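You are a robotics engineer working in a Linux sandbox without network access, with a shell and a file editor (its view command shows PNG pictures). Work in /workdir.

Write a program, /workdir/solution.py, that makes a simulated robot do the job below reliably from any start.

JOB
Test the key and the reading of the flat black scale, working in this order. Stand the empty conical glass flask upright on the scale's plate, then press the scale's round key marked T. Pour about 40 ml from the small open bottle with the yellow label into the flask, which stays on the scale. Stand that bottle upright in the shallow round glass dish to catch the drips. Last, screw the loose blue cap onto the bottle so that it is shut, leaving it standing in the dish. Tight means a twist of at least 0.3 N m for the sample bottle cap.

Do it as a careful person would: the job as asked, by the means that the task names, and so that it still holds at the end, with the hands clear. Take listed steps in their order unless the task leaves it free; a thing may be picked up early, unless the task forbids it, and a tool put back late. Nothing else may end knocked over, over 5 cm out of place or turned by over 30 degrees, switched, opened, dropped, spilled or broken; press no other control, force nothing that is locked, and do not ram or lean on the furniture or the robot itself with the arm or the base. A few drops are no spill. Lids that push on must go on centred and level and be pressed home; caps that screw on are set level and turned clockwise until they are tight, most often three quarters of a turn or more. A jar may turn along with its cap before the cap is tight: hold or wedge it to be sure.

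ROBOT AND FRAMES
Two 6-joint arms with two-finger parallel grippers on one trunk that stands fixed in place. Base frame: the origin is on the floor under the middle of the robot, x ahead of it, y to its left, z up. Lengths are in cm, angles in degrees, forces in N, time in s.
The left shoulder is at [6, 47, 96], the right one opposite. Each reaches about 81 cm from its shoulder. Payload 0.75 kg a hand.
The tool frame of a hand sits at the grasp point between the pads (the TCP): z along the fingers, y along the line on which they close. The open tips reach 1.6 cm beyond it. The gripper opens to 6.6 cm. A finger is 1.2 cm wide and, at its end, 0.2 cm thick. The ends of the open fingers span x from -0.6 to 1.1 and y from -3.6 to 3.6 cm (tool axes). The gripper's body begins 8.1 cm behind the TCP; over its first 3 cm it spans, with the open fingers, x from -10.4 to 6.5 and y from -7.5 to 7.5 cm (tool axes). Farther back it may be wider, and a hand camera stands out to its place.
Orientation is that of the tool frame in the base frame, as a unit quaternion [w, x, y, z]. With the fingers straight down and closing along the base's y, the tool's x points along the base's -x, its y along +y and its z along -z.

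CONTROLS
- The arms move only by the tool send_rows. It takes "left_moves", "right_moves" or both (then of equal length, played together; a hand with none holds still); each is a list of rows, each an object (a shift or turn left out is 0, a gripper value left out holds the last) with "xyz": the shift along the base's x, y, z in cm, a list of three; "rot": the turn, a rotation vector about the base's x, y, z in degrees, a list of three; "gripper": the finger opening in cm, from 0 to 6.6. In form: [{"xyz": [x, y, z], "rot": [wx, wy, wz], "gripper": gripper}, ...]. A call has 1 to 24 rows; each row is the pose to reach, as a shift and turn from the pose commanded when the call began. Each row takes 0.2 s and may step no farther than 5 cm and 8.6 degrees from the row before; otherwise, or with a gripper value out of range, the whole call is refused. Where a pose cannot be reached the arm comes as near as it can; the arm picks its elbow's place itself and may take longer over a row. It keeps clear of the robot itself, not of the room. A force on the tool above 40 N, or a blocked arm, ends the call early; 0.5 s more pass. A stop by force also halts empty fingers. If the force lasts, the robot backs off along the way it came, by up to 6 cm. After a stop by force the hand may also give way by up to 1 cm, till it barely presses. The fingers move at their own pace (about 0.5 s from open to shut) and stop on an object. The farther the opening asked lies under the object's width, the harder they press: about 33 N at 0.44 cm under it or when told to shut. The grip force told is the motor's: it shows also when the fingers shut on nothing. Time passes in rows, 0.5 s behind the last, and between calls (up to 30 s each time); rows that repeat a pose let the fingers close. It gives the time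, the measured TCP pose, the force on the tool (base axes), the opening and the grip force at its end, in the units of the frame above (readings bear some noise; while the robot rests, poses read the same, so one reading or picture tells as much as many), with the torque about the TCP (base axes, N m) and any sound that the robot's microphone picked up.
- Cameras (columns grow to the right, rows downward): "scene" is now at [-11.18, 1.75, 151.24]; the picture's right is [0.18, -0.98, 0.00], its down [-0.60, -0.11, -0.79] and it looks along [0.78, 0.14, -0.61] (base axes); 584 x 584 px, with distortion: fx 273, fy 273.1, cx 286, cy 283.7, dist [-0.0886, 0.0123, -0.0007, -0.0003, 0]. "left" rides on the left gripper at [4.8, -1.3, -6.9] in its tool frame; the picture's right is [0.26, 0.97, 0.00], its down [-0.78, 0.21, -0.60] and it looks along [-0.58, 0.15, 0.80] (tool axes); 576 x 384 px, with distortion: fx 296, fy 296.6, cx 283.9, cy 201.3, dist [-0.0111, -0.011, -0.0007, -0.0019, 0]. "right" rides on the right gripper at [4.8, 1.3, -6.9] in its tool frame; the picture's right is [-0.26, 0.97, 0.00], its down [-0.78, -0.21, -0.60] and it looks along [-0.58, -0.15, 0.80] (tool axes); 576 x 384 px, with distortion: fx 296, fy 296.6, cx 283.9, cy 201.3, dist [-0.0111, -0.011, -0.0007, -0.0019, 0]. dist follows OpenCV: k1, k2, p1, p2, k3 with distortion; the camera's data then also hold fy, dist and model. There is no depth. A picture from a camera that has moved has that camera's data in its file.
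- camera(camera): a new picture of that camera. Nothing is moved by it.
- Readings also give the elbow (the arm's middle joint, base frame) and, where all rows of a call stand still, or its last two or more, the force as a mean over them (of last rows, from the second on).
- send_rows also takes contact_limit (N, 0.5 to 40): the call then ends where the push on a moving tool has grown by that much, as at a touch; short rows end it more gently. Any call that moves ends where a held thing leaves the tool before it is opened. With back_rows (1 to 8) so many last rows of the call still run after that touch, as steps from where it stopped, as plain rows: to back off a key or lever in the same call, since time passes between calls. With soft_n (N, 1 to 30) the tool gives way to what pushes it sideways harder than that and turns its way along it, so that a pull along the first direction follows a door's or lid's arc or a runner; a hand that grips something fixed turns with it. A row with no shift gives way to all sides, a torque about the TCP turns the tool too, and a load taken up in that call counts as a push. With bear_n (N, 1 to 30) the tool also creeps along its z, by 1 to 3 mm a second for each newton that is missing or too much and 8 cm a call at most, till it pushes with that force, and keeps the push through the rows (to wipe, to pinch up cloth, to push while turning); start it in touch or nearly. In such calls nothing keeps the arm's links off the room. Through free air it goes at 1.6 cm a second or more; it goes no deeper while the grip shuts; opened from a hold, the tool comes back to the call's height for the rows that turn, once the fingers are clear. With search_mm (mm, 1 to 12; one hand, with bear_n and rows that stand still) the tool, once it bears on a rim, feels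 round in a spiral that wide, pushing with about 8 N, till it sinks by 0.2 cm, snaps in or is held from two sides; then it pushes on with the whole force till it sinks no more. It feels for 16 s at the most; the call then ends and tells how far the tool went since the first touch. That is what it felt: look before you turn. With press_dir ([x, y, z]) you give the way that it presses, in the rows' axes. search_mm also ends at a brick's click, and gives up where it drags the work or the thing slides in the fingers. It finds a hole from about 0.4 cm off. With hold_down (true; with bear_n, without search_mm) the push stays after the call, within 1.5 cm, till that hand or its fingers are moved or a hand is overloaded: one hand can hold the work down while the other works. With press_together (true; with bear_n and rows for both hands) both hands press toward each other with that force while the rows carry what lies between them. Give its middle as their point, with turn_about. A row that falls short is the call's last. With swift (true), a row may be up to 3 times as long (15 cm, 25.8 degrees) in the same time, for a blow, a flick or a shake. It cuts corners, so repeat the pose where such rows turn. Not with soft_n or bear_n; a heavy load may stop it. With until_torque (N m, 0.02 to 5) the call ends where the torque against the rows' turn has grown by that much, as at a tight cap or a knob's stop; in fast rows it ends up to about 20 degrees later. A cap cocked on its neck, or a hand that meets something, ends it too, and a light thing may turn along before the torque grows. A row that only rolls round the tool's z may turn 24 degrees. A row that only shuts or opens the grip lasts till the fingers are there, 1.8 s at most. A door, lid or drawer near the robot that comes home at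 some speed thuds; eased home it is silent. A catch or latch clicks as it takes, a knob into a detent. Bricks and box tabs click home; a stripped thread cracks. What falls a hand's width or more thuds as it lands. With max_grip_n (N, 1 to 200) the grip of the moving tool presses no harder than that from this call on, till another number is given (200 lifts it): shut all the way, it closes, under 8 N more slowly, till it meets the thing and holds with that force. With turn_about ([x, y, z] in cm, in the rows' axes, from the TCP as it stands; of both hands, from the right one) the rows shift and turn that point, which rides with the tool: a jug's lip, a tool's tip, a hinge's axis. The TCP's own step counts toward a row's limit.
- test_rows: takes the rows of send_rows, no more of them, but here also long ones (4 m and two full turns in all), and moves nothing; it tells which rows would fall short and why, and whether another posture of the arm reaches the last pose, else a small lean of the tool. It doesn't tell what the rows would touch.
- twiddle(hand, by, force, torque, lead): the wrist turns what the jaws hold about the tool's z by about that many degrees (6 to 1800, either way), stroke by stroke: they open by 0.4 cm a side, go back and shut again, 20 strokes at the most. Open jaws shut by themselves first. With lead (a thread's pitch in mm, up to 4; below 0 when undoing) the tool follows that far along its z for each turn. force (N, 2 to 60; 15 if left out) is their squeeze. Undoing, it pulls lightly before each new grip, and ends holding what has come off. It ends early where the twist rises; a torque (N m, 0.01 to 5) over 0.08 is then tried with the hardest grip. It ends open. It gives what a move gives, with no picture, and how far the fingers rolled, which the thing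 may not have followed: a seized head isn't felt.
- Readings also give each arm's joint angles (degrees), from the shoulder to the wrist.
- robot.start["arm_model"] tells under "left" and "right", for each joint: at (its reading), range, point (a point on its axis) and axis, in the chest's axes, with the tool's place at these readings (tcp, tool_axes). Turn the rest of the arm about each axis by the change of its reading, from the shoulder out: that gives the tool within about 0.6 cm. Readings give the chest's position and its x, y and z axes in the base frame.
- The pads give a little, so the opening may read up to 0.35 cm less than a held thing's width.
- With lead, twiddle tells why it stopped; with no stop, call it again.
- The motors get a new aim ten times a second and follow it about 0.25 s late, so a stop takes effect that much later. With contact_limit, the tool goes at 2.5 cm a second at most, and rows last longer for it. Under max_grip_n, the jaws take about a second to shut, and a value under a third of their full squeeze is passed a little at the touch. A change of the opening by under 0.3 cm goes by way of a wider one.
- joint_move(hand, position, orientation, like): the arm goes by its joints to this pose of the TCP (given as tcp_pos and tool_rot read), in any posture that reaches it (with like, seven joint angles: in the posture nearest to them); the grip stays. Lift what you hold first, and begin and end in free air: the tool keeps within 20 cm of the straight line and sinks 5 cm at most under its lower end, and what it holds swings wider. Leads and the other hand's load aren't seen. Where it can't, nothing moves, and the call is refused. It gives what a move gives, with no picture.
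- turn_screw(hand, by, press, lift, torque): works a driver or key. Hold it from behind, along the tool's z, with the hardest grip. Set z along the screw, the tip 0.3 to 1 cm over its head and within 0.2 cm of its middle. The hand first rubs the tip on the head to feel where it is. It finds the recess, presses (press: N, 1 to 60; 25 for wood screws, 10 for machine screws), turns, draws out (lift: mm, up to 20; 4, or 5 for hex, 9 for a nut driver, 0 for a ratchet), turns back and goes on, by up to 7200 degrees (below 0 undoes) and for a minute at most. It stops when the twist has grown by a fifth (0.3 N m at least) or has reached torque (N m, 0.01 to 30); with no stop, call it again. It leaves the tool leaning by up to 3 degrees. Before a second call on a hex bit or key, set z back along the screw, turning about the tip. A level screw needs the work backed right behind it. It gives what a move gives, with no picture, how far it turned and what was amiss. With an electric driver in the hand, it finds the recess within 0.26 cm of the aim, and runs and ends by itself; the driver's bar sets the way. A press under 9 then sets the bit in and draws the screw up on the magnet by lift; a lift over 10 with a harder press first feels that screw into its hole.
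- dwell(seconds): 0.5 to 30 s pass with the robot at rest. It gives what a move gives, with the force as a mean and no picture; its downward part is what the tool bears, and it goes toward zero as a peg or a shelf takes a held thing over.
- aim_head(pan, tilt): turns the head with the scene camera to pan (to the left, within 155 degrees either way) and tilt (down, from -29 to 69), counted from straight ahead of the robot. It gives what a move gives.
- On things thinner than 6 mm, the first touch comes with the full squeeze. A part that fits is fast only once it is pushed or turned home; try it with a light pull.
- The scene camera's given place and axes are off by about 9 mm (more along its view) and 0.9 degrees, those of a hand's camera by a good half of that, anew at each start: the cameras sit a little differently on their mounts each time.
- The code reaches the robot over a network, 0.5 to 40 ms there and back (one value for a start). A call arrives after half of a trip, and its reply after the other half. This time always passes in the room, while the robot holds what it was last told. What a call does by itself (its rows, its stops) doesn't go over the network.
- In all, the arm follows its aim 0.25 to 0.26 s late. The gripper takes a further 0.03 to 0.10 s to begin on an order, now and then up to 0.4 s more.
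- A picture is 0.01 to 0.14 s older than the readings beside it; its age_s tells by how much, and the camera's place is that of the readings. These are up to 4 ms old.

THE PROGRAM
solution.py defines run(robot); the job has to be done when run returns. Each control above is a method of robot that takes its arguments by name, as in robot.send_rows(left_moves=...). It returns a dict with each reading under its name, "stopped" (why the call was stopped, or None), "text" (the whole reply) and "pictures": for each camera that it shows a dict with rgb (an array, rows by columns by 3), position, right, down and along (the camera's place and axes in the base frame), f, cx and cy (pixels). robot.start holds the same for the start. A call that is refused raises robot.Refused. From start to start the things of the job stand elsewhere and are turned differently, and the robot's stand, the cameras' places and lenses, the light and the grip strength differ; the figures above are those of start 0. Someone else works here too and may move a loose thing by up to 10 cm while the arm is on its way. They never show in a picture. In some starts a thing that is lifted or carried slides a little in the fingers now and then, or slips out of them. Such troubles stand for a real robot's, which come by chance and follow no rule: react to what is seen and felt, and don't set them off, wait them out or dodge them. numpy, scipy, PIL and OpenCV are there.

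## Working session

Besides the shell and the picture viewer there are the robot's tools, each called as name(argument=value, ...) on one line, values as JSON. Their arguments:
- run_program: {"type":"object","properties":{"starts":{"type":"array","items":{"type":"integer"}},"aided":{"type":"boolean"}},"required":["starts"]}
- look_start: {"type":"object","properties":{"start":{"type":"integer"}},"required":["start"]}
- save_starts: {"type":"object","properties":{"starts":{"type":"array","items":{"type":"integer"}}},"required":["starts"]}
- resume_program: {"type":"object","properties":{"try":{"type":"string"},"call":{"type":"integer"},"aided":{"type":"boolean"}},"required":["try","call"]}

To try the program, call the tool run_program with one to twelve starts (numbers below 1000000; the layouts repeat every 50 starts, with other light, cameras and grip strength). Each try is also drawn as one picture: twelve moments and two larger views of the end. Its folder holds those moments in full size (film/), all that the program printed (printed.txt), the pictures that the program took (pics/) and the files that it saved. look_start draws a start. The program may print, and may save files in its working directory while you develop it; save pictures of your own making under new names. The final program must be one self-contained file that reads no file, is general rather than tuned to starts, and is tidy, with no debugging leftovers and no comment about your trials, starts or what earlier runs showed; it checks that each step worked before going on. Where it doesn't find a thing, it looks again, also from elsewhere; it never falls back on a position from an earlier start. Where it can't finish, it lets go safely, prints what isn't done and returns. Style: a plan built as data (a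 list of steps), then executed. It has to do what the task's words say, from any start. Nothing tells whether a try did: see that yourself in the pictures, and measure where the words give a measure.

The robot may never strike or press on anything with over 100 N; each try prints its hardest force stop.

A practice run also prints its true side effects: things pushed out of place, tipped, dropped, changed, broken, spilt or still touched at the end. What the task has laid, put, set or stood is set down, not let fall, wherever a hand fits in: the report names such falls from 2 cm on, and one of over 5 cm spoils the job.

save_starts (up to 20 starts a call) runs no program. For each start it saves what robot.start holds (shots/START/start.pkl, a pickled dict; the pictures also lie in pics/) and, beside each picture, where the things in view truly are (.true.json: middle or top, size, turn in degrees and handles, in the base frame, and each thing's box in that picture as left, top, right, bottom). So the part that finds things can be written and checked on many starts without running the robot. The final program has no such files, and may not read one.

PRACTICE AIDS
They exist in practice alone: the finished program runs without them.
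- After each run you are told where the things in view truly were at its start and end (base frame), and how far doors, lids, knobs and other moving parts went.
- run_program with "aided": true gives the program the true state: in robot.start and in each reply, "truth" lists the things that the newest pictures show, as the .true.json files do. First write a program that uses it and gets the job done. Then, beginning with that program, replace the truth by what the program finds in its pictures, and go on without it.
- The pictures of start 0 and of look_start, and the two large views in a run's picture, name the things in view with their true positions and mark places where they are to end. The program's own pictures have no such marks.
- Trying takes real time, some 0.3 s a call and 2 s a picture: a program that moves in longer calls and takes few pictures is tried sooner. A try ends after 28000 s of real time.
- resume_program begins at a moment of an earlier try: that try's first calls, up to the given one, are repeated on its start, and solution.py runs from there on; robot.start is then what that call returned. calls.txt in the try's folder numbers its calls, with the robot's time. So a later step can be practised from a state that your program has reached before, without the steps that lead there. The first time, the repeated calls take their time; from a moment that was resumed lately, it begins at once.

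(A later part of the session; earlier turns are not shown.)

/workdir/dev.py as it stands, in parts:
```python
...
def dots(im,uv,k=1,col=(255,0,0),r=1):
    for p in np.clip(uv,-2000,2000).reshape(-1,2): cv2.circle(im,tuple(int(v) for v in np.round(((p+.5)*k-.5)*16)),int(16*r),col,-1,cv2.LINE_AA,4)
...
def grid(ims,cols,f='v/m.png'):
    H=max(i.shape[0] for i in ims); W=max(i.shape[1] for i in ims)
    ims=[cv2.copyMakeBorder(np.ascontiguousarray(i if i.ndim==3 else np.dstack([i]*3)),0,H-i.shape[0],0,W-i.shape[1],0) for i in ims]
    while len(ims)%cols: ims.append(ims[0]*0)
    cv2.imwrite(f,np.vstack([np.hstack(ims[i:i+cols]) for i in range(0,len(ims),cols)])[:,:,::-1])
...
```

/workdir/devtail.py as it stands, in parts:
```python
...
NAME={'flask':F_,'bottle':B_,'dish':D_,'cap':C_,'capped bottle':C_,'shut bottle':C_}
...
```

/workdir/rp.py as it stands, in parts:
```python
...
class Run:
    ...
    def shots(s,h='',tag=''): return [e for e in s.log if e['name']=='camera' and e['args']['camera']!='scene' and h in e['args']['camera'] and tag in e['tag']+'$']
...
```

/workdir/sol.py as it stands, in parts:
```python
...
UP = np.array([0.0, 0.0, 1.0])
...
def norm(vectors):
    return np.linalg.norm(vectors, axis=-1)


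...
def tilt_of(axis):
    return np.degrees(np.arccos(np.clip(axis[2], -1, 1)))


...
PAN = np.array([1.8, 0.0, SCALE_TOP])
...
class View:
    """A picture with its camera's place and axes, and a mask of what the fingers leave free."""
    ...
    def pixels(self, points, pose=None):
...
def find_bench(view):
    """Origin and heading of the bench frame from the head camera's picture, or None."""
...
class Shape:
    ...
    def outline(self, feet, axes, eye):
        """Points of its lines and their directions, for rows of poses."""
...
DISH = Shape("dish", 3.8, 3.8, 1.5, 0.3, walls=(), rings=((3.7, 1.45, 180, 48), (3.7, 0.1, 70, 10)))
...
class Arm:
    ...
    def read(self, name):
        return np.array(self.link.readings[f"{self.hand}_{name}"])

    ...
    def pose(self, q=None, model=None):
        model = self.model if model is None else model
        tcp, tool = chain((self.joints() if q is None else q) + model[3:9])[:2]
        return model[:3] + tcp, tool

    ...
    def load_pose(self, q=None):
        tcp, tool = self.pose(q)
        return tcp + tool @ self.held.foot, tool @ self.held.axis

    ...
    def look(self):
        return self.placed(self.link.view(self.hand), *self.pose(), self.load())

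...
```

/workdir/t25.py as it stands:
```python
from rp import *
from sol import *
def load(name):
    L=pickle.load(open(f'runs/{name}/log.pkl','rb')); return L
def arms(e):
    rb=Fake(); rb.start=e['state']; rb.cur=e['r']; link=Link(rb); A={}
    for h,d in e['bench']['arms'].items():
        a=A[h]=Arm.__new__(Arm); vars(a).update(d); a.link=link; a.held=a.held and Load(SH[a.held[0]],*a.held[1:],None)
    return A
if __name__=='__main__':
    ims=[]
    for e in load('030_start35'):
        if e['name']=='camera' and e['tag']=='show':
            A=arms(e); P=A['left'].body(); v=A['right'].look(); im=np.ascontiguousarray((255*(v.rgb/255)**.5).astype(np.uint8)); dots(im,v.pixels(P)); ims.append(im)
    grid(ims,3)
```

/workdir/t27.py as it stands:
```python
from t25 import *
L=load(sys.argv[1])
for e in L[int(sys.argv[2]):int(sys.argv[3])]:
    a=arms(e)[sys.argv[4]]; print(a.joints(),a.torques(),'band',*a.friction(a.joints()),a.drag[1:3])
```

run_program(starts=[0,3,7,12,19,21,27,33,37,38], aided=true)

```text
start 0: the program ran to its end; ended at 331 s after 209 calls; force stops 0; side effects: sample bottle tipped; spilled 64 ml or g; something was spilt; picture: runs/032_start0/film.png
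truly, at the start (base frame, cm): conical flask middle [46.0, 25.6, 97.2], turned 119.0 degrees; bench scale pan top [55.8, 5.0, 91.8], turned -90.0 degrees; sample bottle middle [49.7, -22.8, 94.7], turned 91.0 degrees; glass dish middle [38.6, -15.2, 90.7], turned -75.0 degrees; hood light switch middle [55.9, 50.0, 130.0], turned to 14.0 degrees (shut -14.0, open 14.0); fan switch middle [55.9, 50.0, 137.0], turned to 14.0 degrees (shut -14.0, open 14.0)
truly, at the end (base frame, cm): conical flask middle [53.4, 2.7, 99.0], turned 105.0 degrees; bench scale pan top [55.8, 5.0, 91.8], turned -90.0 degrees; bench scale tare button middle [45.4, -0.5, 91.9], slid to -0.0 (shut 0.0, open 0.2); sample bottle middle [54.3, -22.0, 92.8], turned 102.0 degrees; glass dish middle [38.6, -15.2, 90.7], turned -75.0 degrees; hood light switch middle [55.9, 50.0, 130.0], turned to 14.0 degrees (shut -14.0, open 14.0); fan switch middle [55.9, 50.0, 137.0], turned to 14.0 degrees (shut -14.0, open 14.0); sample bottle cap middle [37.5, 0.0, 91.2], turned -90.0 degrees; waste bottle cap middle [76.5, 26.5, 106.4], turned -90.0 degrees; memory module middle [72.9, -37.8, 91.9], turned -116.0 degrees; bench scale middle [54.0, 5.0, 90.9], turned -90.0 degrees; waste bottle middle [76.5, 26.5, 98.6], turned -90.0 degrees; memory module middle [73.5, -39.0, 91.9], turned -116.0 degrees; memory module middle [73.8, -40.9, 93.3], turned -116.0 degrees; wash bottle middle [77.6, 37.5, 100.5], turned -30.0 degrees; memory module middle [71.2, -9.5, 90.5], turned -85.0 degrees
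truly, parts that move: hood light switch turns from -14 (shut) to 14 (open) degrees: 14 at the start, 14 to 14 on the way, 14 at the end; fan switch turns from -14 (shut) to 14 (open) degrees: 14 at the start, 14 to 14 on the way, 14 at the end; bench scale tare button slides from 0 (shut) to 2 (open) mm: -0 at the start, -0 to 1 on the way, -0 at the end; stirrer speed dial turns from 0 (shut) to 270 (open) degrees: 0 at the start, 0 to 0 on the way, 0 at the end; right waste cupboard door turns from 0 (shut) to 108 (open) degrees: 0 at the start, 0 to 0 on the way, 0 at the end
Could not pour about 40 ml into the flask: the flask is not to be seen.
Could not pour about 40 ml into the flask: the bottle has slid in the fingers.
Could not pour about 40 ml into the flask: the bottle is not to be seen.
Could not pour about 40 ml into the flask: the bottle is not to be seen.
Not done: pour about 40 ml into the flask; stand the bottle in the dish; set the cap on the bottle; bring the dish within reach of both hands; screw the cap tight; push the dish back to its place; look the work over; move the hands clear.

start 3: the program ran to its end; ended at 367 s after 236 calls; force stops 0; side effects: none; picture: runs/032_start3/film.png
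truly, at the start (base frame, cm): conical flask middle [38.1, 20.9, 97.2], turned 56.0 degrees; bench scale pan top [45.8, 5.0, 91.8], turned -90.0 degrees; bench scale tare button middle [35.4, -0.5, 91.9], slid to -0.0 (shut 0.0, open 0.2); sample bottle middle [50.5, -23.8, 94.7], turned 35.0 degrees; glass dish middle [28.6, -25.1, 90.7], turned 89.0 degrees; hood light switch middle [45.9, 50.0, 130.0], turned to 14.0 degrees (shut -14.0, open 14.0); fan switch middle [45.9, 50.0, 137.0], turned to 14.0 degrees (shut -14.0, open 14.0); memory module middle [63.8, -40.9, 93.3], turned -116.0 degrees; memory module middle [62.9, -37.8, 91.9], turned -116.0 degrees; memory module middle [63.5, -39.0, 91.9], turned -116.0 degrees; flow cell middle [66.8, -52.8, 94.3], turned -112.0 degrees; memory module middle [64.9, -41.3, 92.0], turned -116.0 degrees; white vent plug middle [70.8, -45.2, 103.4], turned -90.0 degrees; waste bottle cap middle [66.5, 26.5, 106.4], turned -90.0 degrees; white vent plug middle [70.0, -40.0, 101.4], turned -90.0 degrees; slotted board rack middle [64.4, -39.7, 91.5], turned -116.0 degrees
truly, at the end (base frame, cm): conical flask middle [45.8, 5.3, 99.0], turned 48.0 degrees; bench scale pan top [45.8, 5.0, 91.8], turned -90.0 degrees; bench scale tare button middle [35.4, -0.5, 91.9], slid to -0.0 (shut 0.0, open 0.2); sample bottle middle [50.6, -23.7, 94.7], turned 35.0 degrees; glass dish middle [28.6, -25.1, 90.7], turned 89.0 degrees; hood light switch middle [45.9, 50.0, 130.0], turned to 14.0 degrees (shut -14.0, open 14.0); fan switch middle [45.9, 50.0, 137.0], turned to 14.0 degrees (shut -14.0, open 14.0); sample bottle cap middle [27.5, 0.0, 91.2], turned -90.0 degrees; waste bottle cap middle [66.5, 26.5, 106.4],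 turned -90.0 degrees; memory module middle [62.9, -37.8, 91.9], turned -116.0 degrees; bench scale middle [44.0, 5.0, 90.9], turned -90.0 degrees; memory module middle [63.5, -39.0, 91.9], turned -116.0 degrees; memory module middle [63.8, -40.9, 93.3], turned -116.0 degrees; waste bottle middle [66.5, 26.5, 98.6], turned -90.0 degrees; memory module middle [61.2, -9.5, 90.5], turned -85.0 degrees; wash bottle middle [67.6, 37.5, 100.5], turned -30.0 degrees
truly, parts that move: bench scale tare button slides from 0 (shut) to 2 (open) mm: -0 at the start, -0 to 0.8 on the way, -0 at the end; hood light switch turns from -14 (shut) to 14 (open) degrees: 14 at the start, 14 to 14 on the way, 14 at the end; fan switch turns from -14 (shut) to 14 (open) degrees: 14 at the start, 14 to 14 on the way, 14 at the end
Could not pour about 40 ml into the flask: the flask is not to be seen.
The scale shows 39 g.
Could not stand the bottle in the dish: the dish is no longer where it was seen.
Could not stand the bottle in the dish: the dish is no longer where it was seen.
Could not stand the bottle in the dish: the dish is no longer where it was seen.
Could not stand the bottle in the dish: the dish is no longer where it was seen.
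Not done: stand the bottle in the dish; set the cap on the bottle; bring the dish within reach of both hands; screw the cap tight; push the dish back to its place; look the work over; move the hands clear.

start 7: the program ran to its end; ended at 382 s after 247 calls; force stops 0; side effects: none; picture: runs/032_start7/film.png
truly, at the start (base frame, cm): conical flask middle [49.8, 29.6, 97.2], turned -176.0 degrees; bench scale pan top [50.8, 5.0, 91.8], turned -90.0 degrees; bench scale tare button middle [40.4, -0.5, 91.9], slid to -0.0 (shut 0.0, open 0.2); sample bottle middle [53.9, -17.5, 94.7], turned 57.0 degrees; glass dish middle [32.6, -10.3, 90.7], turned -108.0 degrees; hood light switch middle [50.9, 50.0, 130.0], turned to 14.0 degrees (shut -14.0, open 14.0); fan switch middle [50.9, 50.0, 137.0], turned to 14.0 degrees (shut -14.0, open 14.0)
truly, at the end (base frame, cm): conical flask middle [50.2, 4.3, 99.0], turned 162.0 degrees; bench scale pan top [50.8, 5.0, 91.8], turned -90.0 degrees; bench scale tare button middle [40.4, -0.5, 91.9], slid to -0.0 (shut 0.0, open 0.2); sample bottle middle [54.0, -17.5, 94.7], turned 56.0 degrees; glass dish middle [32.6, -10.3, 90.7], turned -108.0 degrees; hood light switch middle [50.9, 50.0, 130.0], turned to 14.0 degrees (shut -14.0, open 14.0); fan switch middle [50.9, 50.0, 137.0], turned to 14.0 degrees (shut -14.0, open 14.0); sample bottle cap middle [32.5, 0.0, 91.2], turned -90.0 degrees; waste bottle cap middle [71.5, 26.5, 106.4], turned -90.0 degrees; memory module middle [67.9, -37.8, 91.9], turned -116.0 degrees; bench scale middle [49.0, 5.0, 90.9], turned -90.0 degrees; memory module middle [68.5, -39.0, 91.9], turned -116.0 degrees; memory module middle [68.8,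 -40.9, 93.3], turned -116.0 degrees; waste bottle middle [71.5, 26.5, 98.6], turned -90.0 degrees; wash bottle middle [72.6, 37.5, 100.5], turned -30.0 degrees; memory module middle [66.2, -9.5, 90.5], turned -85.0 degrees
truly, parts that move: bench scale tare button slides from 0 (shut) to 2 (open) mm: -0 at the start, -0 to 2 on the way, -0 at the end; hood light switch turns from -14 (shut) to 14 (open) degrees: 14 at the start, 14 to 14 on the way, 14 at the end; fan switch turns from -14 (shut) to 14 (open) degrees: 14 at the start, 14 to 14 on the way, 14 at the end; stirrer switch turns from -14 (shut) to 14 (open) degrees: -14 at the start, -14 to -14 on the way, -14 at the end; stirrer speed dial turns from 0 (shut) to 270 (open) degrees: 0 at the start, 0 to 0 on the way, 0 at the end
Could not pour about 40 ml into the flask: the flask is not to be seen.
The scale shows 42 g.
Could not stand the bottle in the dish: the dish is no longer where it was seen.
Could not stand the bottle in the dish: the dish is no longer where it was seen.
Could not stand the bottle in the dish: the dish is no longer where it was seen.
Could not stand the bottle in the dish: the dish is no longer where it was seen.
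Not done: stand the bottle in the dish; set the cap on the bottle; bring the dish within reach of both hands; screw the cap tight; push the dish back to its place; look the work over; move the hands clear.

start 12: the program ran to its end; ended at 376 s after 235 calls; force stops 0; side effects: none; picture: runs/032_start12/film.png
truly, at the start (base frame, cm): conical flask middle [52.8, 19.2, 97.2], turned 51.0 degrees; bench scale pan top [60.8, 0.0, 91.8], turned -90.0 degrees; bench scale tare button middle [50.4, -5.5, 91.9], slid to -0.0 (shut 0.0, open 0.2); sample bottle middle [62.7, -29.6, 94.7], turned 51.0 degrees; glass dish middle [46.8, -27.6, 90.7], turned -65.0 degrees; hood light switch middle [60.9, 45.0, 130.0], turned to 14.0 degrees (shut -14.0, open 14.0); fan switch middle [60.9, 45.0, 137.0], turned to 14.0 degrees (shut -14.0, open 14.0)
truly, at the end (base frame, cm): conical flask middle [57.8, -2.3, 99.0], turned 40.0 degrees; bench scale pan top [60.8, 0.0, 91.8], turned -90.0 degrees; bench scale tare button middle [50.4, -5.5, 91.9], slid to -0.0 (shut 0.0, open 0.2); sample bottle middle [62.8, -29.4, 94.7], turned 17.0 degrees; glass dish middle [46.8, -27.6, 90.7], turned -65.0 degrees; hood light switch middle [60.9, 45.0, 130.0], turned to 14.0 degrees (shut -14.0, open 14.0); fan switch middle [60.9, 45.0, 137.0], turned to 14.0 degrees (shut -14.0, open 14.0); sample bottle cap middle [42.5, -5.0, 91.2], turned -90.0 degrees; waste bottle cap middle [81.5, 21.5, 106.4], turned -90.0 degrees; memory module middle [77.9, -42.8, 91.9], turned -116.0 degrees; bench scale middle [59.0, 0.0, 90.9], turned -90.0 degrees; memory module middle [78.5, -44.0, 91.9], turned -116.0 degrees; waste bottle middle [81.5, 21.5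, 98.6], turned -90.0 degrees; memory module middle [78.8, -45.9, 93.3], turned -116.0 degrees; wash bottle middle [82.6, 32.5, 100.5], turned -30.0 degrees; memory module middle [76.2, -14.5, 90.5], turned -85.0 degrees
truly, parts that move: bench scale tare button slides from 0 (shut) to 2 (open) mm: -0 at the start, -0 to 1.5 on the way, -0 at the end; hood light switch turns from -14 (shut) to 14 (open) degrees: 14 at the start, 14 to 14 on the way, 14 at the end; fan switch turns from -14 (shut) to 14 (open) degrees: 14 at the start, 14 to 14 on the way, 14 at the end; stirrer speed dial turns from 0 (shut) to 270 (open) degrees: 0 at the start, 0 to 0 on the way, 0 at the end; right waste cupboard door turns from 0 (shut) to 108 (open) degrees: 0 at the start, 0 to 0 on the way, 0 at the end
Could not pour about 40 ml into the flask: the flask is not to be seen.
The scale shows 41 g.
Could not stand the bottle in the dish: the dish is no longer where it was seen.
Could not stand the bottle in the dish: the dish is no longer where it was seen.
Could not stand the bottle in the dish: the dish is no longer where it was seen.
Could not stand the bottle in the dish: the dish is no longer where it was seen.
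Not done: stand the bottle in the dish; set the cap on the bottle; bring the dish within reach of both hands; screw the cap tight; push the dish back to its place; look the work over; move the hands clear.

start 19: the program ran to its end; ended at 375 s after 231 calls; force stops 0; side effects: none; picture: runs/032_start19/film.png
truly, at the start (base frame, cm): conical flask middle [48.5, 25.0, 97.2], turned 143.0 degrees; bench scale pan top [55.8, -5.0, 91.8], turned -90.0 degrees; bench scale tare button middle [45.4, -10.5, 91.9], slid to -0.0 (shut 0.0, open 0.2); sample bottle middle [58.8, -20.1, 94.7], turned -162.0 degrees; glass dish middle [45.5, -34.8, 90.7], turned -78.0 degrees; hood light switch middle [55.9, 40.0, 130.0], turned to 14.0 degrees (shut -14.0, open 14.0); fan switch middle [55.9, 40.0, 137.0], turned to 14.0 degrees (shut -14.0, open 14.0); sample bottle cap middle [37.5, -10.0, 91.2], turned -90.0 degrees
truly, at the end (base frame, cm): conical flask middle [55.7, -5.0, 99.0], turned 127.0 degrees; bench scale pan top [55.8, -5.0, 91.8], turned -90.0 degrees; bench scale tare button middle [45.4, -10.5, 91.9], slid to -0.0 (shut 0.0, open 0.2); sample bottle middle [59.0, -20.1, 94.7], turned -170.0 degrees; glass dish middle [45.5, -34.8, 90.7], turned -78.0 degrees; hood light switch middle [55.9, 40.0, 130.0], turned to 14.0 degrees (shut -14.0, open 14.0); fan switch middle [55.9, 40.0, 137.0], turned to 14.0 degrees (shut -14.0, open 14.0); sample bottle cap middle [37.5, -10.0, 91.2], turned -90.0 degrees; waste bottle cap middle [76.5, 16.5, 106.4], turned -90.0 degrees; memory module middle [72.9, -47.8, 91.9], turned -116.0 degrees; bench scale middle [54.0, -5.0, 90.9], turned -90.0 degrees; waste bottle middle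 [76.5, 16.5, 98.6], turned -90.0 degrees; memory module middle [73.5, -49.0, 91.9], turned -116.0 degrees; memory module middle [73.8, -50.9, 93.3], turned -116.0 degrees; wash bottle middle [77.6, 27.5, 100.5], turned -30.0 degrees; memory module middle [71.2, -19.5, 90.5], turned -85.0 degrees
truly, parts that move: bench scale tare button slides from 0 (shut) to 2 (open) mm: -0 at the start, -0 to 0.8 on the way, -0 at the end; hood light switch turns from -14 (shut) to 14 (open) degrees: 14 at the start, 14 to 14 on the way, 14 at the end; fan switch turns from -14 (shut) to 14 (open) degrees: 14 at the start, 14 to 14 on the way, 14 at the end; stirrer switch turns from -14 (shut) to 14 (open) degrees: -14 at the start, -14 to -14 on the way, -14 at the end; stirrer speed dial turns from 0 (shut) to 270 (open) degrees: 0 at the start, 0 to 0 on the way, 0 at the end; right waste cupboard door turns from 0 (shut) to 108 (open) degrees: 0 at the start, 0 to 0 on the way, 0 at the end
Could not pour about 40 ml into the flask: the flask is not to be seen.
The scale shows 42 g.
Could not stand the bottle in the dish: the dish is no longer where it was seen.
Could not stand the bottle in the dish: the dish is no longer where it was seen.
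Could not stand the bottle in the dish: the dish is no longer where it was seen.
Could not stand the bottle in the dish: the dish is no longer where it was seen.
Not done: stand the bottle in the dish; set the cap on the bottle; bring the dish within reach of both hands; screw the cap tight; push the dish back to its place; look the work over; move the hands clear.

start 21: the program ran to its end; ended at 385 s after 251 calls; force stops 0; side effects: none; picture: runs/032_start21/film.png
truly, at the start (base frame, cm): conical flask middle [38.7, 22.3, 97.2], turned 77.0 degrees; bench scale pan top [45.8, -5.0, 91.8], turned -90.0 degrees; sample bottle middle [50.7, -20.2, 94.7], turned 154.0 degrees; glass dish middle [29.2, -28.5, 90.7], turned 159.0 degrees; hood light switch middle [45.9, 40.0, 130.0], turned to 14.0 degrees (shut -14.0, open 14.0); fan switch middle [45.9, 40.0, 137.0], turned to 14.0 degrees (shut -14.0, open 14.0); memory module middle [62.9, -47.8, 91.9], turned -116.0 degrees; memory module middle [63.8, -50.9, 93.3], turned -116.0 degrees; memory module middle [63.5, -49.0, 91.9], turned -116.0 degrees; memory module middle [64.9, -51.3, 92.0], turned -116.0 degrees; white vent plug middle [70.0, -50.0, 101.4], turned -90.0 degrees; slotted board rack middle [64.4, -49.7, 91.5], turned -116.0 degrees; bluish PTFE tubing middle [71.9, -48.5, 105.7]; white vent plug middle [70.8, -55.2, 103.4], turned -90.0 degrees; memory module middle [66.9, -49.7, 91.9], turned -116.0 degrees; sample bottle cap middle [27.5, -10.0, 91.2], turned -90.0 degrees
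truly, at the end (base frame, cm): conical flask middle [46.2, -5.0, 99.0], turned 55.0 degrees; bench scale pan top [45.8, -5.0, 91.8], turned -90.0 degrees; bench scale tare button middle [35.4, -10.5, 91.9], slid to -0.0 (shut 0.0, open 0.2); sample bottle middle [50.8, -19.9, 94.7], turned 149.0 degrees; glass dish middle [29.2, -28.5, 90.7], turned 159.0 degrees; hood light switch middle [45.9, 40.0, 130.0], turned to 14.0 degrees (shut -14.0, open 14.0); fan switch middle [45.9, 40.0, 137.0], turned to 14.0 degrees (shut -14.0, open 14.0); sample bottle cap middle [27.5, -10.0, 91.2], turned -90.0 degrees; waste bottle cap middle [66.5, 16.5, 106.4], turned -90.0 degrees; memory module middle [62.9, -47.8, 91.9], turned -116.0 degrees; bench scale middle [44.0, -5.0, 90.9], turned -90.0 degrees; memory module middle [63.5, -49.0, 91.9], turned -116.0 degrees; memory module middle [63.8, -50.9, 93.3], turned -116.0 degrees; waste bottle middle [66.5, 16.5, 98.6], turned -90.0 degrees; memory module middle [61.2, -19.5, 90.5], turned -85.0 degrees; wash bottle middle [67.6, 27.5, 100.5], turned -30.0 degrees
truly, parts that move: hood light switch turns from -14 (shut) to 14 (open) degrees: 14 at the start, 14 to 14 on the way, 14 at the end; fan switch turns from -14 (shut) to 14 (open) degrees: 14 at the start, 14 to 14 on the way, 14 at the end; bench scale tare button slides from 0 (shut) to 2 (open) mm: -0 at the start, -0 to 2 on the way, -0 at the end; stirrer switch turns from -14 (shut) to 14 (open) degrees: -14 at the start, -14 to -14 on the way, -14 at the end; stirrer speed dial turns from 0 (shut) to 270 (open) degrees: 0 at the start, 0 to 0 on the way, 0 at the end
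Could not stand the flask on the scale: the flask does not stand on the plate.
The scale shows 39 g.
Could not stand the bottle in the dish: the dish is no longer where it was seen.
Could not stand the bottle in the dish: the dish is no longer where it was seen.
Could not stand the bottle in the dish: the dish is no longer where it was seen.
Could not stand the bottle in the dish: the dish is no longer where it was seen.
Not done: stand the bottle in the dish; set the cap on the bottle; bring the dish within reach of both hands; screw the cap tight; push the dish back to its place; look the work over; move the hands clear.

start 27: the program ran to its end; ended at 379 s after 241 calls; force stops 0; side effects: none; picture: runs/032_start27/film.png
truly, at the start (base frame, cm): conical flask middle [50.6, 30.8, 97.2], turned 176.0 degrees; bench scale pan top [55.8, 5.0, 91.8], turned -90.0 degrees; bench scale tare button middle [45.4, -0.5, 91.9], slid to -0.0 (shut 0.0, open 0.2); sample bottle middle [46.9, -9.7, 94.7], turned 68.0 degrees; glass dish middle [55.0, -21.3, 90.7], turned 161.0 degrees; hood light switch middle [55.9, 50.0, 130.0], turned to 14.0 degrees (shut -14.0, open 14.0); fan switch middle [55.9, 50.0, 137.0], turned to 14.0 degrees (shut -14.0, open 14.0)
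truly, at the end (base frame, cm): conical flask middle [53.4, 1.9, 99.0], turned 152.0 degrees; bench scale pan top [55.8, 5.0, 91.8], turned -90.0 degrees; bench scale tare button middle [45.4, -0.5, 91.9], slid to -0.0 (shut 0.0, open 0.2); sample bottle middle [46.8, -9.5, 94.7], turned 68.0 degrees; glass dish middle [55.0, -21.3, 90.7], turned 161.0 degrees; hood light switch middle [55.9, 50.0, 130.0], turned to 14.0 degrees (shut -14.0, open 14.0); fan switch middle [55.9, 50.0, 137.0], turned to 14.0 degrees (shut -14.0, open 14.0); sample bottle cap middle [37.5, 0.0, 91.2], turned -90.0 degrees; waste bottle cap middle [76.5, 26.5, 106.4], turned -90.0 degrees; memory module middle [72.9, -37.8, 91.9], turned -116.0 degrees; bench scale middle [54.0, 5.0, 90.9], turned -90.0 degrees; waste bottle middle [76.5, 26.5, 98.6], turned -90.0 degrees; memory module middle [73.5, -39.0, 91.9], turned -116.0 degrees; memory module middle [73.8, -40.9, 93.3], turned -116.0 degrees; wash bottle middle [77.6, 37.5, 100.5], turned -30.0 degrees; memory module middle [71.2, -9.5, 90.5], turned -85.0 degrees
truly, parts that move: bench scale tare button slides from 0 (shut) to 2 (open) mm: -0 at the start, -0 to 0.2 on the way, -0 at the end; hood light switch turns from -14 (shut) to 14 (open) degrees: 14 at the start, 14 to 14 on the way, 14 at the end; fan switch turns from -14 (shut) to 14 (open) degrees: 14 at the start, 14 to 14 on the way, 14 at the end; stirrer switch turns from -14 (shut) to 14 (open) degrees: -14 at the start, -14 to -14 on the way, -14 at the end; stirrer speed dial turns from 0 (shut) to 270 (open) degrees: 0 at the start, 0 to 0 on the way, 0 at the end; right waste cupboard door turns from 0 (shut) to 108 (open) degrees: 0 at the start, 0 to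 0 on the way, 0 at the end
Could not pour about 40 ml into the flask: the flask is not to be seen.
The scale shows 41 g.
Could not stand the bottle in the dish: the dish is no longer where it was seen.
Could not stand the bottle in the dish: the dish is no longer where it was seen.
Could not stand the bottle in the dish: the dish is no longer where it was seen.
Could not stand the bottle in the dish: the dish is no longer where it was seen.
Not done: stand the bottle in the dish; set the cap on the bottle; bring the dish within reach of both hands; screw the cap tight; push the dish back to its place; look the work over; move the hands clear.

start 33: the program ran to its end; ended at 119 s after 60 calls; force stops 0; side effects: none; picture: runs/032_start33/film.png
truly, at the start (base frame, cm): conical flask middle [48.5, 29.2, 97.2], turned 63.0 degrees; bench scale pan top [45.8, 10.0, 91.8], turned -90.0 degrees; bench scale tare button middle [35.4, 4.5, 91.9], slid to -0.0 (shut 0.0, open 0.2); sample bottle middle [34.7, -3.8, 94.7], turned -74.0 degrees; glass dish middle [37.9, -13.7, 90.7], turned 21.0 degrees; hood light switch middle [45.9, 55.0, 130.0], turned to 14.0 degrees (shut -14.0, open 14.0); fan switch middle [45.9, 55.0, 137.0], turned to 14.0 degrees (shut -14.0, open 14.0); waste bottle cap middle [66.5, 31.5, 106.4], turned -90.0 degrees; memory module middle [63.8, -35.9, 93.3], turned -116.0 degrees; flow cell middle [66.8, -47.8, 94.3], turned -112.0 degrees; laptop memory module middle [58.6, -65.7, 90.5], turned 72.0 degrees; thin PTFE tubing middle [68.2, -52.7, 97.2]; memory module middle [60.1, -64.0, 90.2], turned -99.0 degrees; memory module middle [62.9, -32.8, 91.9], turned -116.0 degrees; white vent plug middle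 [70.8, -40.2, 103.4], turned -90.0 degrees; memory module middle [63.5, -34.0, 91.9], turned -116.0 degrees
truly, at the end (base frame, cm): conical flask middle [48.5, 29.2, 97.2], turned 63.0 degrees; bench scale pan top [45.8, 10.0, 91.8], turned -90.0 degrees; bench scale tare button middle [35.4, 4.5, 91.9], slid to -0.0 (shut 0.0, open 0.2); sample bottle middle [34.7, -3.8, 94.7], turned -74.0 degrees; glass dish middle [37.9, -13.7, 90.7], turned 21.0 degrees; sample bottle cap middle [27.5, 5.0, 91.2], turned -90.0 degrees; memory module middle [62.9, -32.8, 91.9], turned -116.0 degrees; bench scale middle [44.0, 10.0, 90.9], turned -90.0 degrees; memory module middle [63.5, -34.0, 91.9], turned -116.0 degrees; memory module middle [63.8, -35.9, 93.3], turned -116.0 degrees; memory module middle [61.2, -4.5, 90.5], turned -85.0 degrees; slotted board rack middle [64.4, -34.7, 91.5], turned -116.0 degrees; memory module middle [64.9, -36.3, 92.0], turned -116.0 degrees; white vent plug middle [70.0, -35.0, 101.4], turned -90.0 degrees; memory module middle [66.9, -34.7, 91.9], turned -116.0 degrees; intake tray middle [64.5, -5.0, 91.6], turned -86.0 degrees
truly, parts that move: bench scale tare button slides from 0 (shut) to 2 (open) mm: -0 at the start, -0 to -0 on the way, -0 at the end; hood light switch turns from -14 (shut) to 14 (open) degrees: 14 at the start, 14 to 14 on the way, 14 at the end; fan switch turns from -14 (shut) to 14 (open) degrees: 14 at the start, 14 to 14 on the way, 14 at the end
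Could not learn how the left arm stands: the left camera does not show the scale clearly.
Could not learn how the left arm stands: a place is out of the left arm's reach.
Could not learn how the left arm stands: a place is out of the left arm's reach.
Could not learn how the left arm stands: a place is out of the left arm's reach.
Not done: learn how the left arm stands; find the flask; stand the flask on the scale; press the key marked T; pour about 40 ml into the flask; stand the bottle in the dish; set the cap on the bottle; bring the dish within reach of both hands; screw the cap tight; push the dish back to its place; look the work over; move the hands clear.

start 37: the program ran to its end; ended at 377 s after 237 calls; force stops 1, the hardest at 40 N; side effects: none; picture: runs/032_start37/film.png
truly, at the start (base frame, cm): conical flask middle [62.3, 24.2, 97.2], turned -123.0 degrees; bench scale pan top [65.8, 5.0, 91.8], turned -90.0 degrees; sample bottle middle [67.9, -17.8, 94.7], turned -14.0 degrees; glass dish middle [52.1, -19.6, 90.7], turned -24.0 degrees; hood light switch middle [65.9, 50.0, 130.0], turned to 14.0 degrees (shut -14.0, open 14.0); fan switch middle [65.9, 50.0, 137.0], turned to 14.0 degrees (shut -14.0, open 14.0)
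truly, at the end (base frame, cm): conical flask middle [63.1, 2.4, 99.0], turned -140.0 degrees; bench scale pan top [65.8, 5.0, 91.8], turned -90.0 degrees; bench scale tare button middle [55.4, -0.5, 91.9], slid to -0.0 (shut 0.0, open 0.2); sample bottle middle [68.1, -17.9, 94.7], turned -50.0 degrees; glass dish middle [52.1, -19.6, 90.7], turned -24.0 degrees; hood light switch middle [65.9, 50.0, 130.0], turned to 14.0 degrees (shut -14.0, open 14.0); fan switch middle [65.9, 50.0, 137.0], turned to 14.0 degrees (shut -14.0, open 14.0); sample bottle cap middle [47.5, 0.0, 91.2], turned -90.0 degrees; waste bottle cap middle [86.5, 26.5, 106.4], turned -90.0 degrees; memory module middle [82.9, -37.8, 91.9], turned -116.0 degrees; bench scale middle [64.0, 5.0, 90.9], turned -90.0 degrees; waste bottle middle [86.5, 26.5, 98.6], turned -90.0 degrees; memory module middle [83.5, -39.0, 91.9], turned -116.0 degrees; memory module middle [83.8, -40.9, 93.3], turned -116.0 degrees; wash bottle middle [87.6, 37.5, 100.5], turned -30.0 degrees; slotted board rack middle [84.4, -39.7, 91.5], turned -116.0 degrees
truly, parts that move: hood light switch turns from -14 (shut) to 14 (open) degrees: 14 at the start, 14 to 14 on the way, 14 at the end; fan switch turns from -14 (shut) to 14 (open) degrees: 14 at the start, 14 to 14 on the way, 14 at the end; bench scale tare button slides from 0 (shut) to 2 (open) mm: -0 at the start, -0 to 2 on the way, -0 at the end; stirrer speed dial turns from 0 (shut) to 270 (open) degrees: 0 at the start, 0 to 0 on the way, 0 at the end; right waste cupboard door turns from 0 (shut) to 108 (open) degrees: 0 at the start, 0 to 0 on the way, 0 at the end
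Could not pour about 40 ml into the flask: the flask is not to be seen.
The scale shows 39 g.
Could not stand the bottle in the dish: the right arm stopped in row 6 (right hand): the force on the tool passed its limit at 40 N (the readings are from after the stop); the commanded pose is now the measured one.
Could not stand the bottle in the dish: the dish is no longer where it was seen.
Could not stand the bottle in the dish: the dish is no longer where it was seen.
Could not stand the bottle in the dish: the dish is no longer where it was seen.
Not done: stand the bottle in the dish; set the cap on the bottle; bring the dish within reach of both hands; screw the cap tight; push the dish back to its place; look the work over; move the hands clear.

start 38: the program ran to its end; ended at 364 s after 235 calls; force stops 0; side effects: none; picture: runs/032_start38/film.png
truly, at the start (base frame, cm): conical flask middle [40.9, 27.6, 97.2], turned -157.0 degrees; bench scale pan top [50.8, 0.0, 91.8], turned -90.0 degrees; bench scale tare button middle [40.4, -5.5, 91.9], slid to -0.0 (shut 0.0, open 0.2); sample bottle middle [46.0, -19.8, 94.7], turned -14.0 degrees; glass dish middle [30.9, -26.9, 90.7], turned 104.0 degrees; hood light switch middle [50.9, 45.0, 130.0], turned to 14.0 degrees (shut -14.0, open 14.0); fan switch middle [50.9, 45.0, 137.0], turned to 14.0 degrees (shut -14.0, open 14.0); memory module middle [68.8, -45.9, 93.3], turned -116.0 degrees; memory module middle [67.9, -42.8, 91.9], turned -116.0 degrees
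truly, at the end (base frame, cm): conical flask middle [50.8, -0.1, 99.0], turned -174.0 degrees; bench scale pan top [50.8, 0.0, 91.8], turned -90.0 degrees; bench scale tare button middle [40.4, -5.5, 91.9], slid to -0.0 (shut 0.0, open 0.2); sample bottle middle [46.3, -19.7, 94.7], turned -57.0 degrees; glass dish middle [30.9, -26.9, 90.7], turned 104.0 degrees; hood light switch middle [50.9, 45.0, 130.0], turned to 14.0 degrees (shut -14.0, open 14.0); fan switch middle [50.9, 45.0, 137.0], turned to 14.0 degrees (shut -14.0, open 14.0); sample bottle cap middle [32.5, -5.0, 91.2], turned -90.0 degrees; waste bottle cap middle [71.5, 21.5, 106.4], turned -90.0 degrees; memory module middle [67.9, -42.8, 91.9], turned -116.0 degrees; bench scale middle [49.0, 0.0, 90.9], turned -90.0 degrees; memory module middle [68.5, -44.0, 91.9], turned -116.0 degrees; waste bottle middle [71.5, 21.5, 98.6], turned -90.0 degrees; memory module middle [68.8, -45.9, 93.3], turned -116.0 degrees; wash bottle middle [72.6, 32.5, 100.5], turned -30.0 degrees; memory module middle [66.2, -14.5, 90.5], turned -85.0 degrees
truly, parts that move: bench scale tare button slides from 0 (shut) to 2 (open) mm: -0 at the start, -0 to 1.2 on the way, -0 at the end; hood light switch turns from -14 (shut) to 14 (open) degrees: 14 at the start, 14 to 14 on the way, 14 at the end; fan switch turns from -14 (shut) to 14 (open) degrees: 14 at the start, 14 to 14 on the way, 14 at the end; stirrer speed dial turns from 0 (shut) to 270 (open) degrees: 0 at the start, 0 to 0 on the way, 0 at the end
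Could not pour about 40 ml into the flask: the flask is not to be seen.
The scale shows 42 g.
Could not stand the bottle in the dish: the dish is no longer where it was seen.
Could not stand the bottle in the dish: the dish is no longer where it was seen.
Could not stand the bottle in the dish: the dish is no longer where it was seen.
Could not stand the bottle in the dish: the dish is no longer where it was seen.
Not done: stand the bottle in the dish; set the cap on the bottle; bring the dish within reach of both hands; screw the cap tight; push the dish back to its place; look the work over; move the hands clear.
```

```bash
cd /workdir; grep -v "loc.*find\|room\|detour" runs/032_start0/notes.txt | sed -n '/STEP pour/,$p' | cut -c1-170 | head -24; echo; sed -n '/STEP stand_flask/,/STEP press/p' runs/032_start21/notes.txt | grep -v "room\|exact" | cut -c1-170; grep -B2 -A1 STOPPED runs/032_start37/notes.txt | cut -c1-150; grep sightings runs/032_start33/notes.txt
```

```text
98 173s STEP pour
99 173s   read 0 [0.91 0.96]
101 175s   read 0 [0.91 0.95]
120 201s TROUBLE the flask is not to be seen
120 201s STEP pour
124 206s   read 0 [0.91 0.95]
126 207s   read 0 [0.91 0.95]
133 216s   loc pour/pick/take/confirm/locate_near bottle [ -4.16 -27.74   0.  ] 0.44 err [ 0.14  0.06 -0.03]
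133 216s   loc pour/pick/take/locate_near bottle [ -4.24 -27.78   0.  ] 0.53 err [ 0.06  0.02 -0.03]
138 227s   exact pour/pick/take 2 [0.08 0.04 0.05]
142 230s   held bottle err [0.05 0.1  0.06] tilt 0.58 0 op 5.4 rel [11.  -7.7  7. ]
142 230s   fit bottle 0.88 [-0. -0.  0.]
148 246s   exact pour 5 [ 0.09  0.11 -0.43]
149 246s   held bottle err [-4.35  2.49  3.54] tilt 53.92 53 op 3.96 rel [26.6  9.2 14.1]
149 246s   fit bottle 0.02 [ 0.85 -0.    0.  ]
153 251s   exact pour 4 [ 0.12  0.19 -0.3 ]
154 251s   held bottle err [-4.82  2.95  3.97] tilt 53.82 53 op 3.96 rel [27.2  8.7 14.1]
154 251s   fit bottle 0.03 [ 1. -0.  0.]
157 260s   held bottle err [-2.74 -0.92  6.19] tilt 4.78 25 op 3.96 rel [14.  -6.   4.5]
157 260s   fit bottle 0.06 [ 0.8 -0.  -1. ]
160 265s   exact pour/check_grip/set_down 3 [-0.03  0.   -0.01]
161 266s down [1.46] [0.66] [ 0.19 -2.47  0.52  0.06 -0.03  0.09]
165 272s TROUBLE the bottle has slid in the fingers
165 272s STEP pour

51 102s STEP stand_flask
54 106s   loc stand_flask/pick/take/find/locate_near flask [-5.04 27.22  0.  ] 0.60 err [ 0.26 -0.08  0.05]
56 108s   loc stand_flask/pick/take/confirm/locate_near flask [-4.82 27.1   0.  ] 0.53 err [ 0.48 -0.2   0.05]
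56 108s   loc stand_flask/pick/take/locate_near flask [-5.04 27.22  0.  ] 0.60 err [ 0.26 -0.08  0.05]
65 120s   held flask err [ 0.27 -0.13 -0.03] tilt 0.47 0 op 3.41
65 120s   fit flask 0.63 [-0. -0.  0.]
68 127s   held flask err [0.08 0.07 1.87] tilt 0.14 4 op 3.51
68 127s   fit flask 0.49 [ -1.  -0. -11.]
79 144s down [1.1 1.1] [0.3 0.7] [ 0.43 -2.65 -0.94 -0.06  0.44  0.03]
91 163s   loc stand_flask/find/locate_near flask [0.5  1.13 1.8 ] 0.56 err [ 0.2  -0.17  0.05]
93 164s   loc stand_flask/find/locate_near flask [0.58 1.09 1.8 ] 0.56 err [ 0.28 -0.21  0.05]
93 164s TROUBLE the flask does not stand on the plate
93 164s STEP stand_flask
96 166s   loc stand_flask/pick/take/find/locate_near flask [0.54 1.05 1.8 ] 0.55 err [ 0.24 -0.25  0.05]
98 168s   loc stand_flask/pick/take/confirm/locate_near flask [0.54 1.05 1.8 ] 0.56 err [ 0.24 -0.25  0.05]
98 168s   loc stand_flask/pick/take/locate_near flask [0.54 1.05 1.8 ] 0.60 err [ 0.24 -0.25  0.05]
106 179s   held flask err [ 0.09 -0.28  0.  ] tilt 0.51 1 op 3.35
106 179s   fit flask 0.53 [-0. -0.  0.]
108 180s   held flask err [ 0.13 -0.24  0.03] tilt 0.34 0 op 3.35
108 180s   fit flask 0.56 [-0. -0.  0.]
113 187s down [1.09 0.92] [0.29 0.52] [ 0.08 -1.5   1.13 -0.05 -0.38 -0.02]
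119 196s   loc stand_flask/find/locate_near flask [ 2.46 -0.3   1.8 ] 0.55 err [ 0.26 -0.3   0.05]
119 196s STEP press_key
190 289s   held bottle err [-0.29  0.03 -0.16] tilt 55.63 56 op 5.5 rel [18.5 14.5 18.6]
190 289s   fit bottle 0.52 [-0. -0.  0.]
191 291s STOPPED stand_bottle/find/look_at/go stopped in row 6 (right hand): the force on the tool passed its limit at 40 N (the readings are from aft
191 291s TROUBLE the right arm stopped in row 6 (right hand): the force on the tool passed its limit at 40 N (the readings are from after the stop); t
20 44s sightings 7 [ 1.14  0.71 -0.    0.71 -0.01 -0.32 -1.99  1.11 -1.49  0.22 -0.17 -0.67  0.47  0.01 -0.2 ]
51 100s sightings 2 [-1.94 -6.96 -0.17  0.76  0.52  1.35 -9.25 -1.7  -6.92  0.28  0.09 -0.63 -0.24 -0.36  0.03]
```

```bash
cd /workdir && cat > slips.py <<'E'
"""in-hand slides per run, from the truth"""
from t25 import *
for n in sum((runs(p) for p in sys.argv[1].split(',')),[]):
    last={}; carry=0; t0=0
    for i,e in enumerate(load(n)):
        if not e['bench'] or not e['bench']['arms']: continue
        th={t['name']:t for t in e['r'].get('truth',[])}
        if 'bench scale pan' in th: O=np.array(th['bench scale pan']['top'])-PAN
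        for h,a in arms(e).items():
            if not a.held: last.pop(h,None); continue
            nm=NAME[a.held.shape.name]; carry+=e['state']['clock']-t0
            if nm not in th: continue
            tcp,tool=a.pose(); p=(np.array(th[nm]['centre'])-O-tcp)@tool
            if h in last and norm(p-last[h])>.45: d=p-last[h]; print(n,i+1,'%.0fs'%e['state']['clock'],'carry %.0f'%carry,e['tag'][:30],nm,'along %.1f across %.1f'%(d@a.held.axis,np.cross(a.held.axis,d)[1]),'tilt',th[nm]['tilt'],'%.0f'%tilt_of(a.load_pose()[1]),'z %.1f'%(th[nm]['centre'][2]-90),'op',a.read('opening'),a.read('gripper_force'),(e['r']['stopped'] or '')[:40])
            last[h]=p
        t0=e['state']['clock']
E
python3 slips.py '032*,027*21,027*35'
```

```text
032_start0 143 235s carry 27 pour sample bottle along -5.8 across 0.8 tilt 3 0 z 13.5 op 3.99 32.9 
032_start0 156 260s carry 52 pour/check_grip/set_down/hover sample bottle along 0.6 across 1.6 tilt 25 5 z 5.2 op 3.96 33.4 
032_start0 158 262s carry 54 pour/check_grip/set_down sample bottle along 3.2 across 2.4 tilt 77 2 z 3.7 op 3.96 33.1 
032_start19 208 332s carry 137 stand_bottle/find/look_at/go sample bottle along -0.7 across 0.3 tilt 29 30 z 10.7 op 5.39 30.0 
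032_start21 66 124s carry 6 stand_flask/set_down/hover/go conical flask along -1.9 across 0.3 tilt 4 0 z 11.6 op 3.51 32.9 
027_start21 63 121s carry 2 stand_flask/pick conical flask along -2.2 across 0.1 tilt 3 0 z 8.5 op 3.56 32.7 
```

```bash
cd /workdir; grep -h " down" runs/032*/notes.txt | cut -d' ' -f4- | sed 's/\] \[[^[]*$/]/' | tr -s ' ' | paste - - - ; cat > t29.py <<'E'
from t25 import *
r=Run(sys.argv[1]); hand=sys.argv[2]; E=r.shots(hand,'calibrate')[:6]
sc=[e for e in r.log if e['name']=='camera' and e['args']['camera']=='scene']
for e in sc[:2]:
    v=View(e['r']['pictures']['scene']); print(find_bench(v),v.info,r.O)
grid([e['r']['pictures'][hand]['rgb'][::2,::2] for e in E]+[e['r']['pictures']['scene']['rgb'][150:342,150:438] for e in sc[:2]],4)
E
python3 t29.py 032_start33 left
```

```text
[ 0.95 0.78 0.14 0.01 -0.02] [0.15 0.38 0.14 0.41 0.78]	[1.46] [0.66]	[0.43 0.68 0.13 0.11] [-0.37 0.28 0.13 0.51]
[ 1.2 0.4 0.14 -0.1 -0.11] [ 0.4 -0. 0.14 0.3 0.69]	[ 1.07 0.35 0.12 -0.09 -0.1 ] [ 0.27 -0.05 0.12 0.31 0.7 ]	[1.08 0.43 0.05 0.07 0.07] [0.28 0.03 0.05 0.47 0.87]
[1.1 1.1] [0.3 0.7]	[1.09 0.92] [0.29 0.52]	[1.06 0.25 0.3 0.02 0.05] [ 0.26 -0.15 0.3 0.42 0.85]
[1.4] [0.6]	[ 1.14 0.48 0.15 -0.03 -0.06] [0.34 0.08 0.15 0.37 0.74]	[ 1.01 0.66 0.04 0.01 -0.01] [0.21 0.26 0.04 0.41 0.79]
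[0.97 0.49 0.2 0.02 0.04] [0.17 0.09 0.2 0.42 0.84]	[0.08 0.94] [-0.72 0.54]	[0.69 0.36 0.2 0.06 0.04] [-0.11 -0.04 0.2 0.46 0.84]
[1.19 0.68 0.23 0.03 0.04] [0.39 0.28 0.23 0.43 0.84]	[0.69 0.56 0.03 0. 0.03] [-0.11 0.16 0.03 0.4 0.83]	[ 0.96 0.73 0.24 -0.16 -0.19] [0.16 0.33 0.24 0.24 0.61]
[ 0.86 0.54 0.03 0.02 -0. ] [0.06 0.14 0.03 0.42 0.8 ]		
(array([44.8, 10.6, 90. ]), np.float64(0.0)) 0.9046236276626587 [44. 10. 90.]
(array([35.2,  2.2, 90. ]), np.float64(10.5)) 0.6088032126426697 [44. 10. 90.]
```

View /workdir/v/m.png

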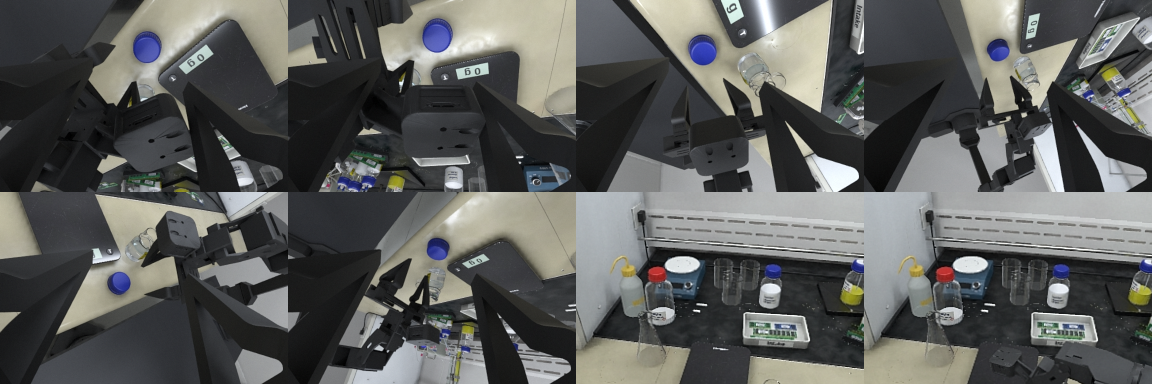

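```bash
cd /workdir && sed -n 3,9p runs/032_start33/notes.txt | cut -c1-150; python3 t27.py 032_start37 188 194 right | sed 's/band.*//'; grep -h "confirm/locate_near dish" runs/032*/notes.txt | awk '{print $(NF-5),$(NF-4),$(NF-3)}' | grep -o " [-0-9.]* err" | tr '\n' ' '; cat > t30.py <<'E'
from t25 import *
ims=[]
for n in('032_start3','032_start12','032_start19','032_start27'):
    for tag in('stand_bottle/find/look_at','stand_bottle/set_down'):
        e=[e for e in load(n) if e['name']=='camera' and e['tag']==tag][0]
        v=arms(e)['right'].look(); im=(v.rgb*(.6+.4*v.free[...,None])).astype(np.uint8); dots(im,v.pixels(DISH.outline(e['bench']['feet']['dish'][None],UP,v.place)[0][0])); ims.append(big(im,.7))
grid(ims[::2]+ims[1::2],4)
E
python3 t30.py
```

```text
20 44s STEP survey
26 52s   loc survey/spot bottle [ -9.16 -13.62   0.  ] 0.47 err [ 0.14  0.18 -0.03]
26 52s   loc survey/spot dish [ -5.92 -23.58   0.  ] 0.56 err [0.18 0.12 0.05]
26 52s   loc survey/spot cap [ -8.88 -12.74   0.  ] 0.17 err [ 7.62 -7.74  0.05]
28 56s   loc survey/find/guesses/spot cap [-16.5   -5.16   0.  ] 0.25 err [-0.   -0.16  0.05]
28 56s detour 2.07
32 62s   loc survey/find/locate_near cap [-16.46  -5.12   0.  ] 0.52 err [ 0.04 -0.12  0.05]
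[ 36.64  53.    38.35 -94.31  19.09  47.7 ] [ 0.11 -1.3  -0.6  -0.1   0.06 -0.09] 
[ 36.64  53.    38.35 -94.31  19.09  47.7 ] [ 0.11 -1.3  -0.6  -0.1   0.06 -0.09] 
[ 37.07  48.52  38.62 -86.2   22.11  44.2 ] [-0.44 14.01  4.8   0.1   0.27  0.09] 
[ 37.07  48.52  38.62 -86.2   22.11  44.2 ] [-0.44 14.01  4.8   0.1   0.27  0.09] 
[ 37.06  50.35  39.2  -77.32  23.72  40.2 ] [ 0.2   9.15  2.69 -0.08 -0.31 -0.07] 
[ 37.52  51.89  42.82 -75.61  25.05  37.9 ] [-0.64 -1.21 -0.97  0.07 -0.31  0.06] 
 0.21 err  0.13 err  0.22 err  0.23 err  0.23 err  0.22 err  0.06 err  0.07 err  0.25 err  0.25 err  0.25 err  0.24 err  0.24 err  0.14 err  0.16 err  0.14 err  0.14 err 
```

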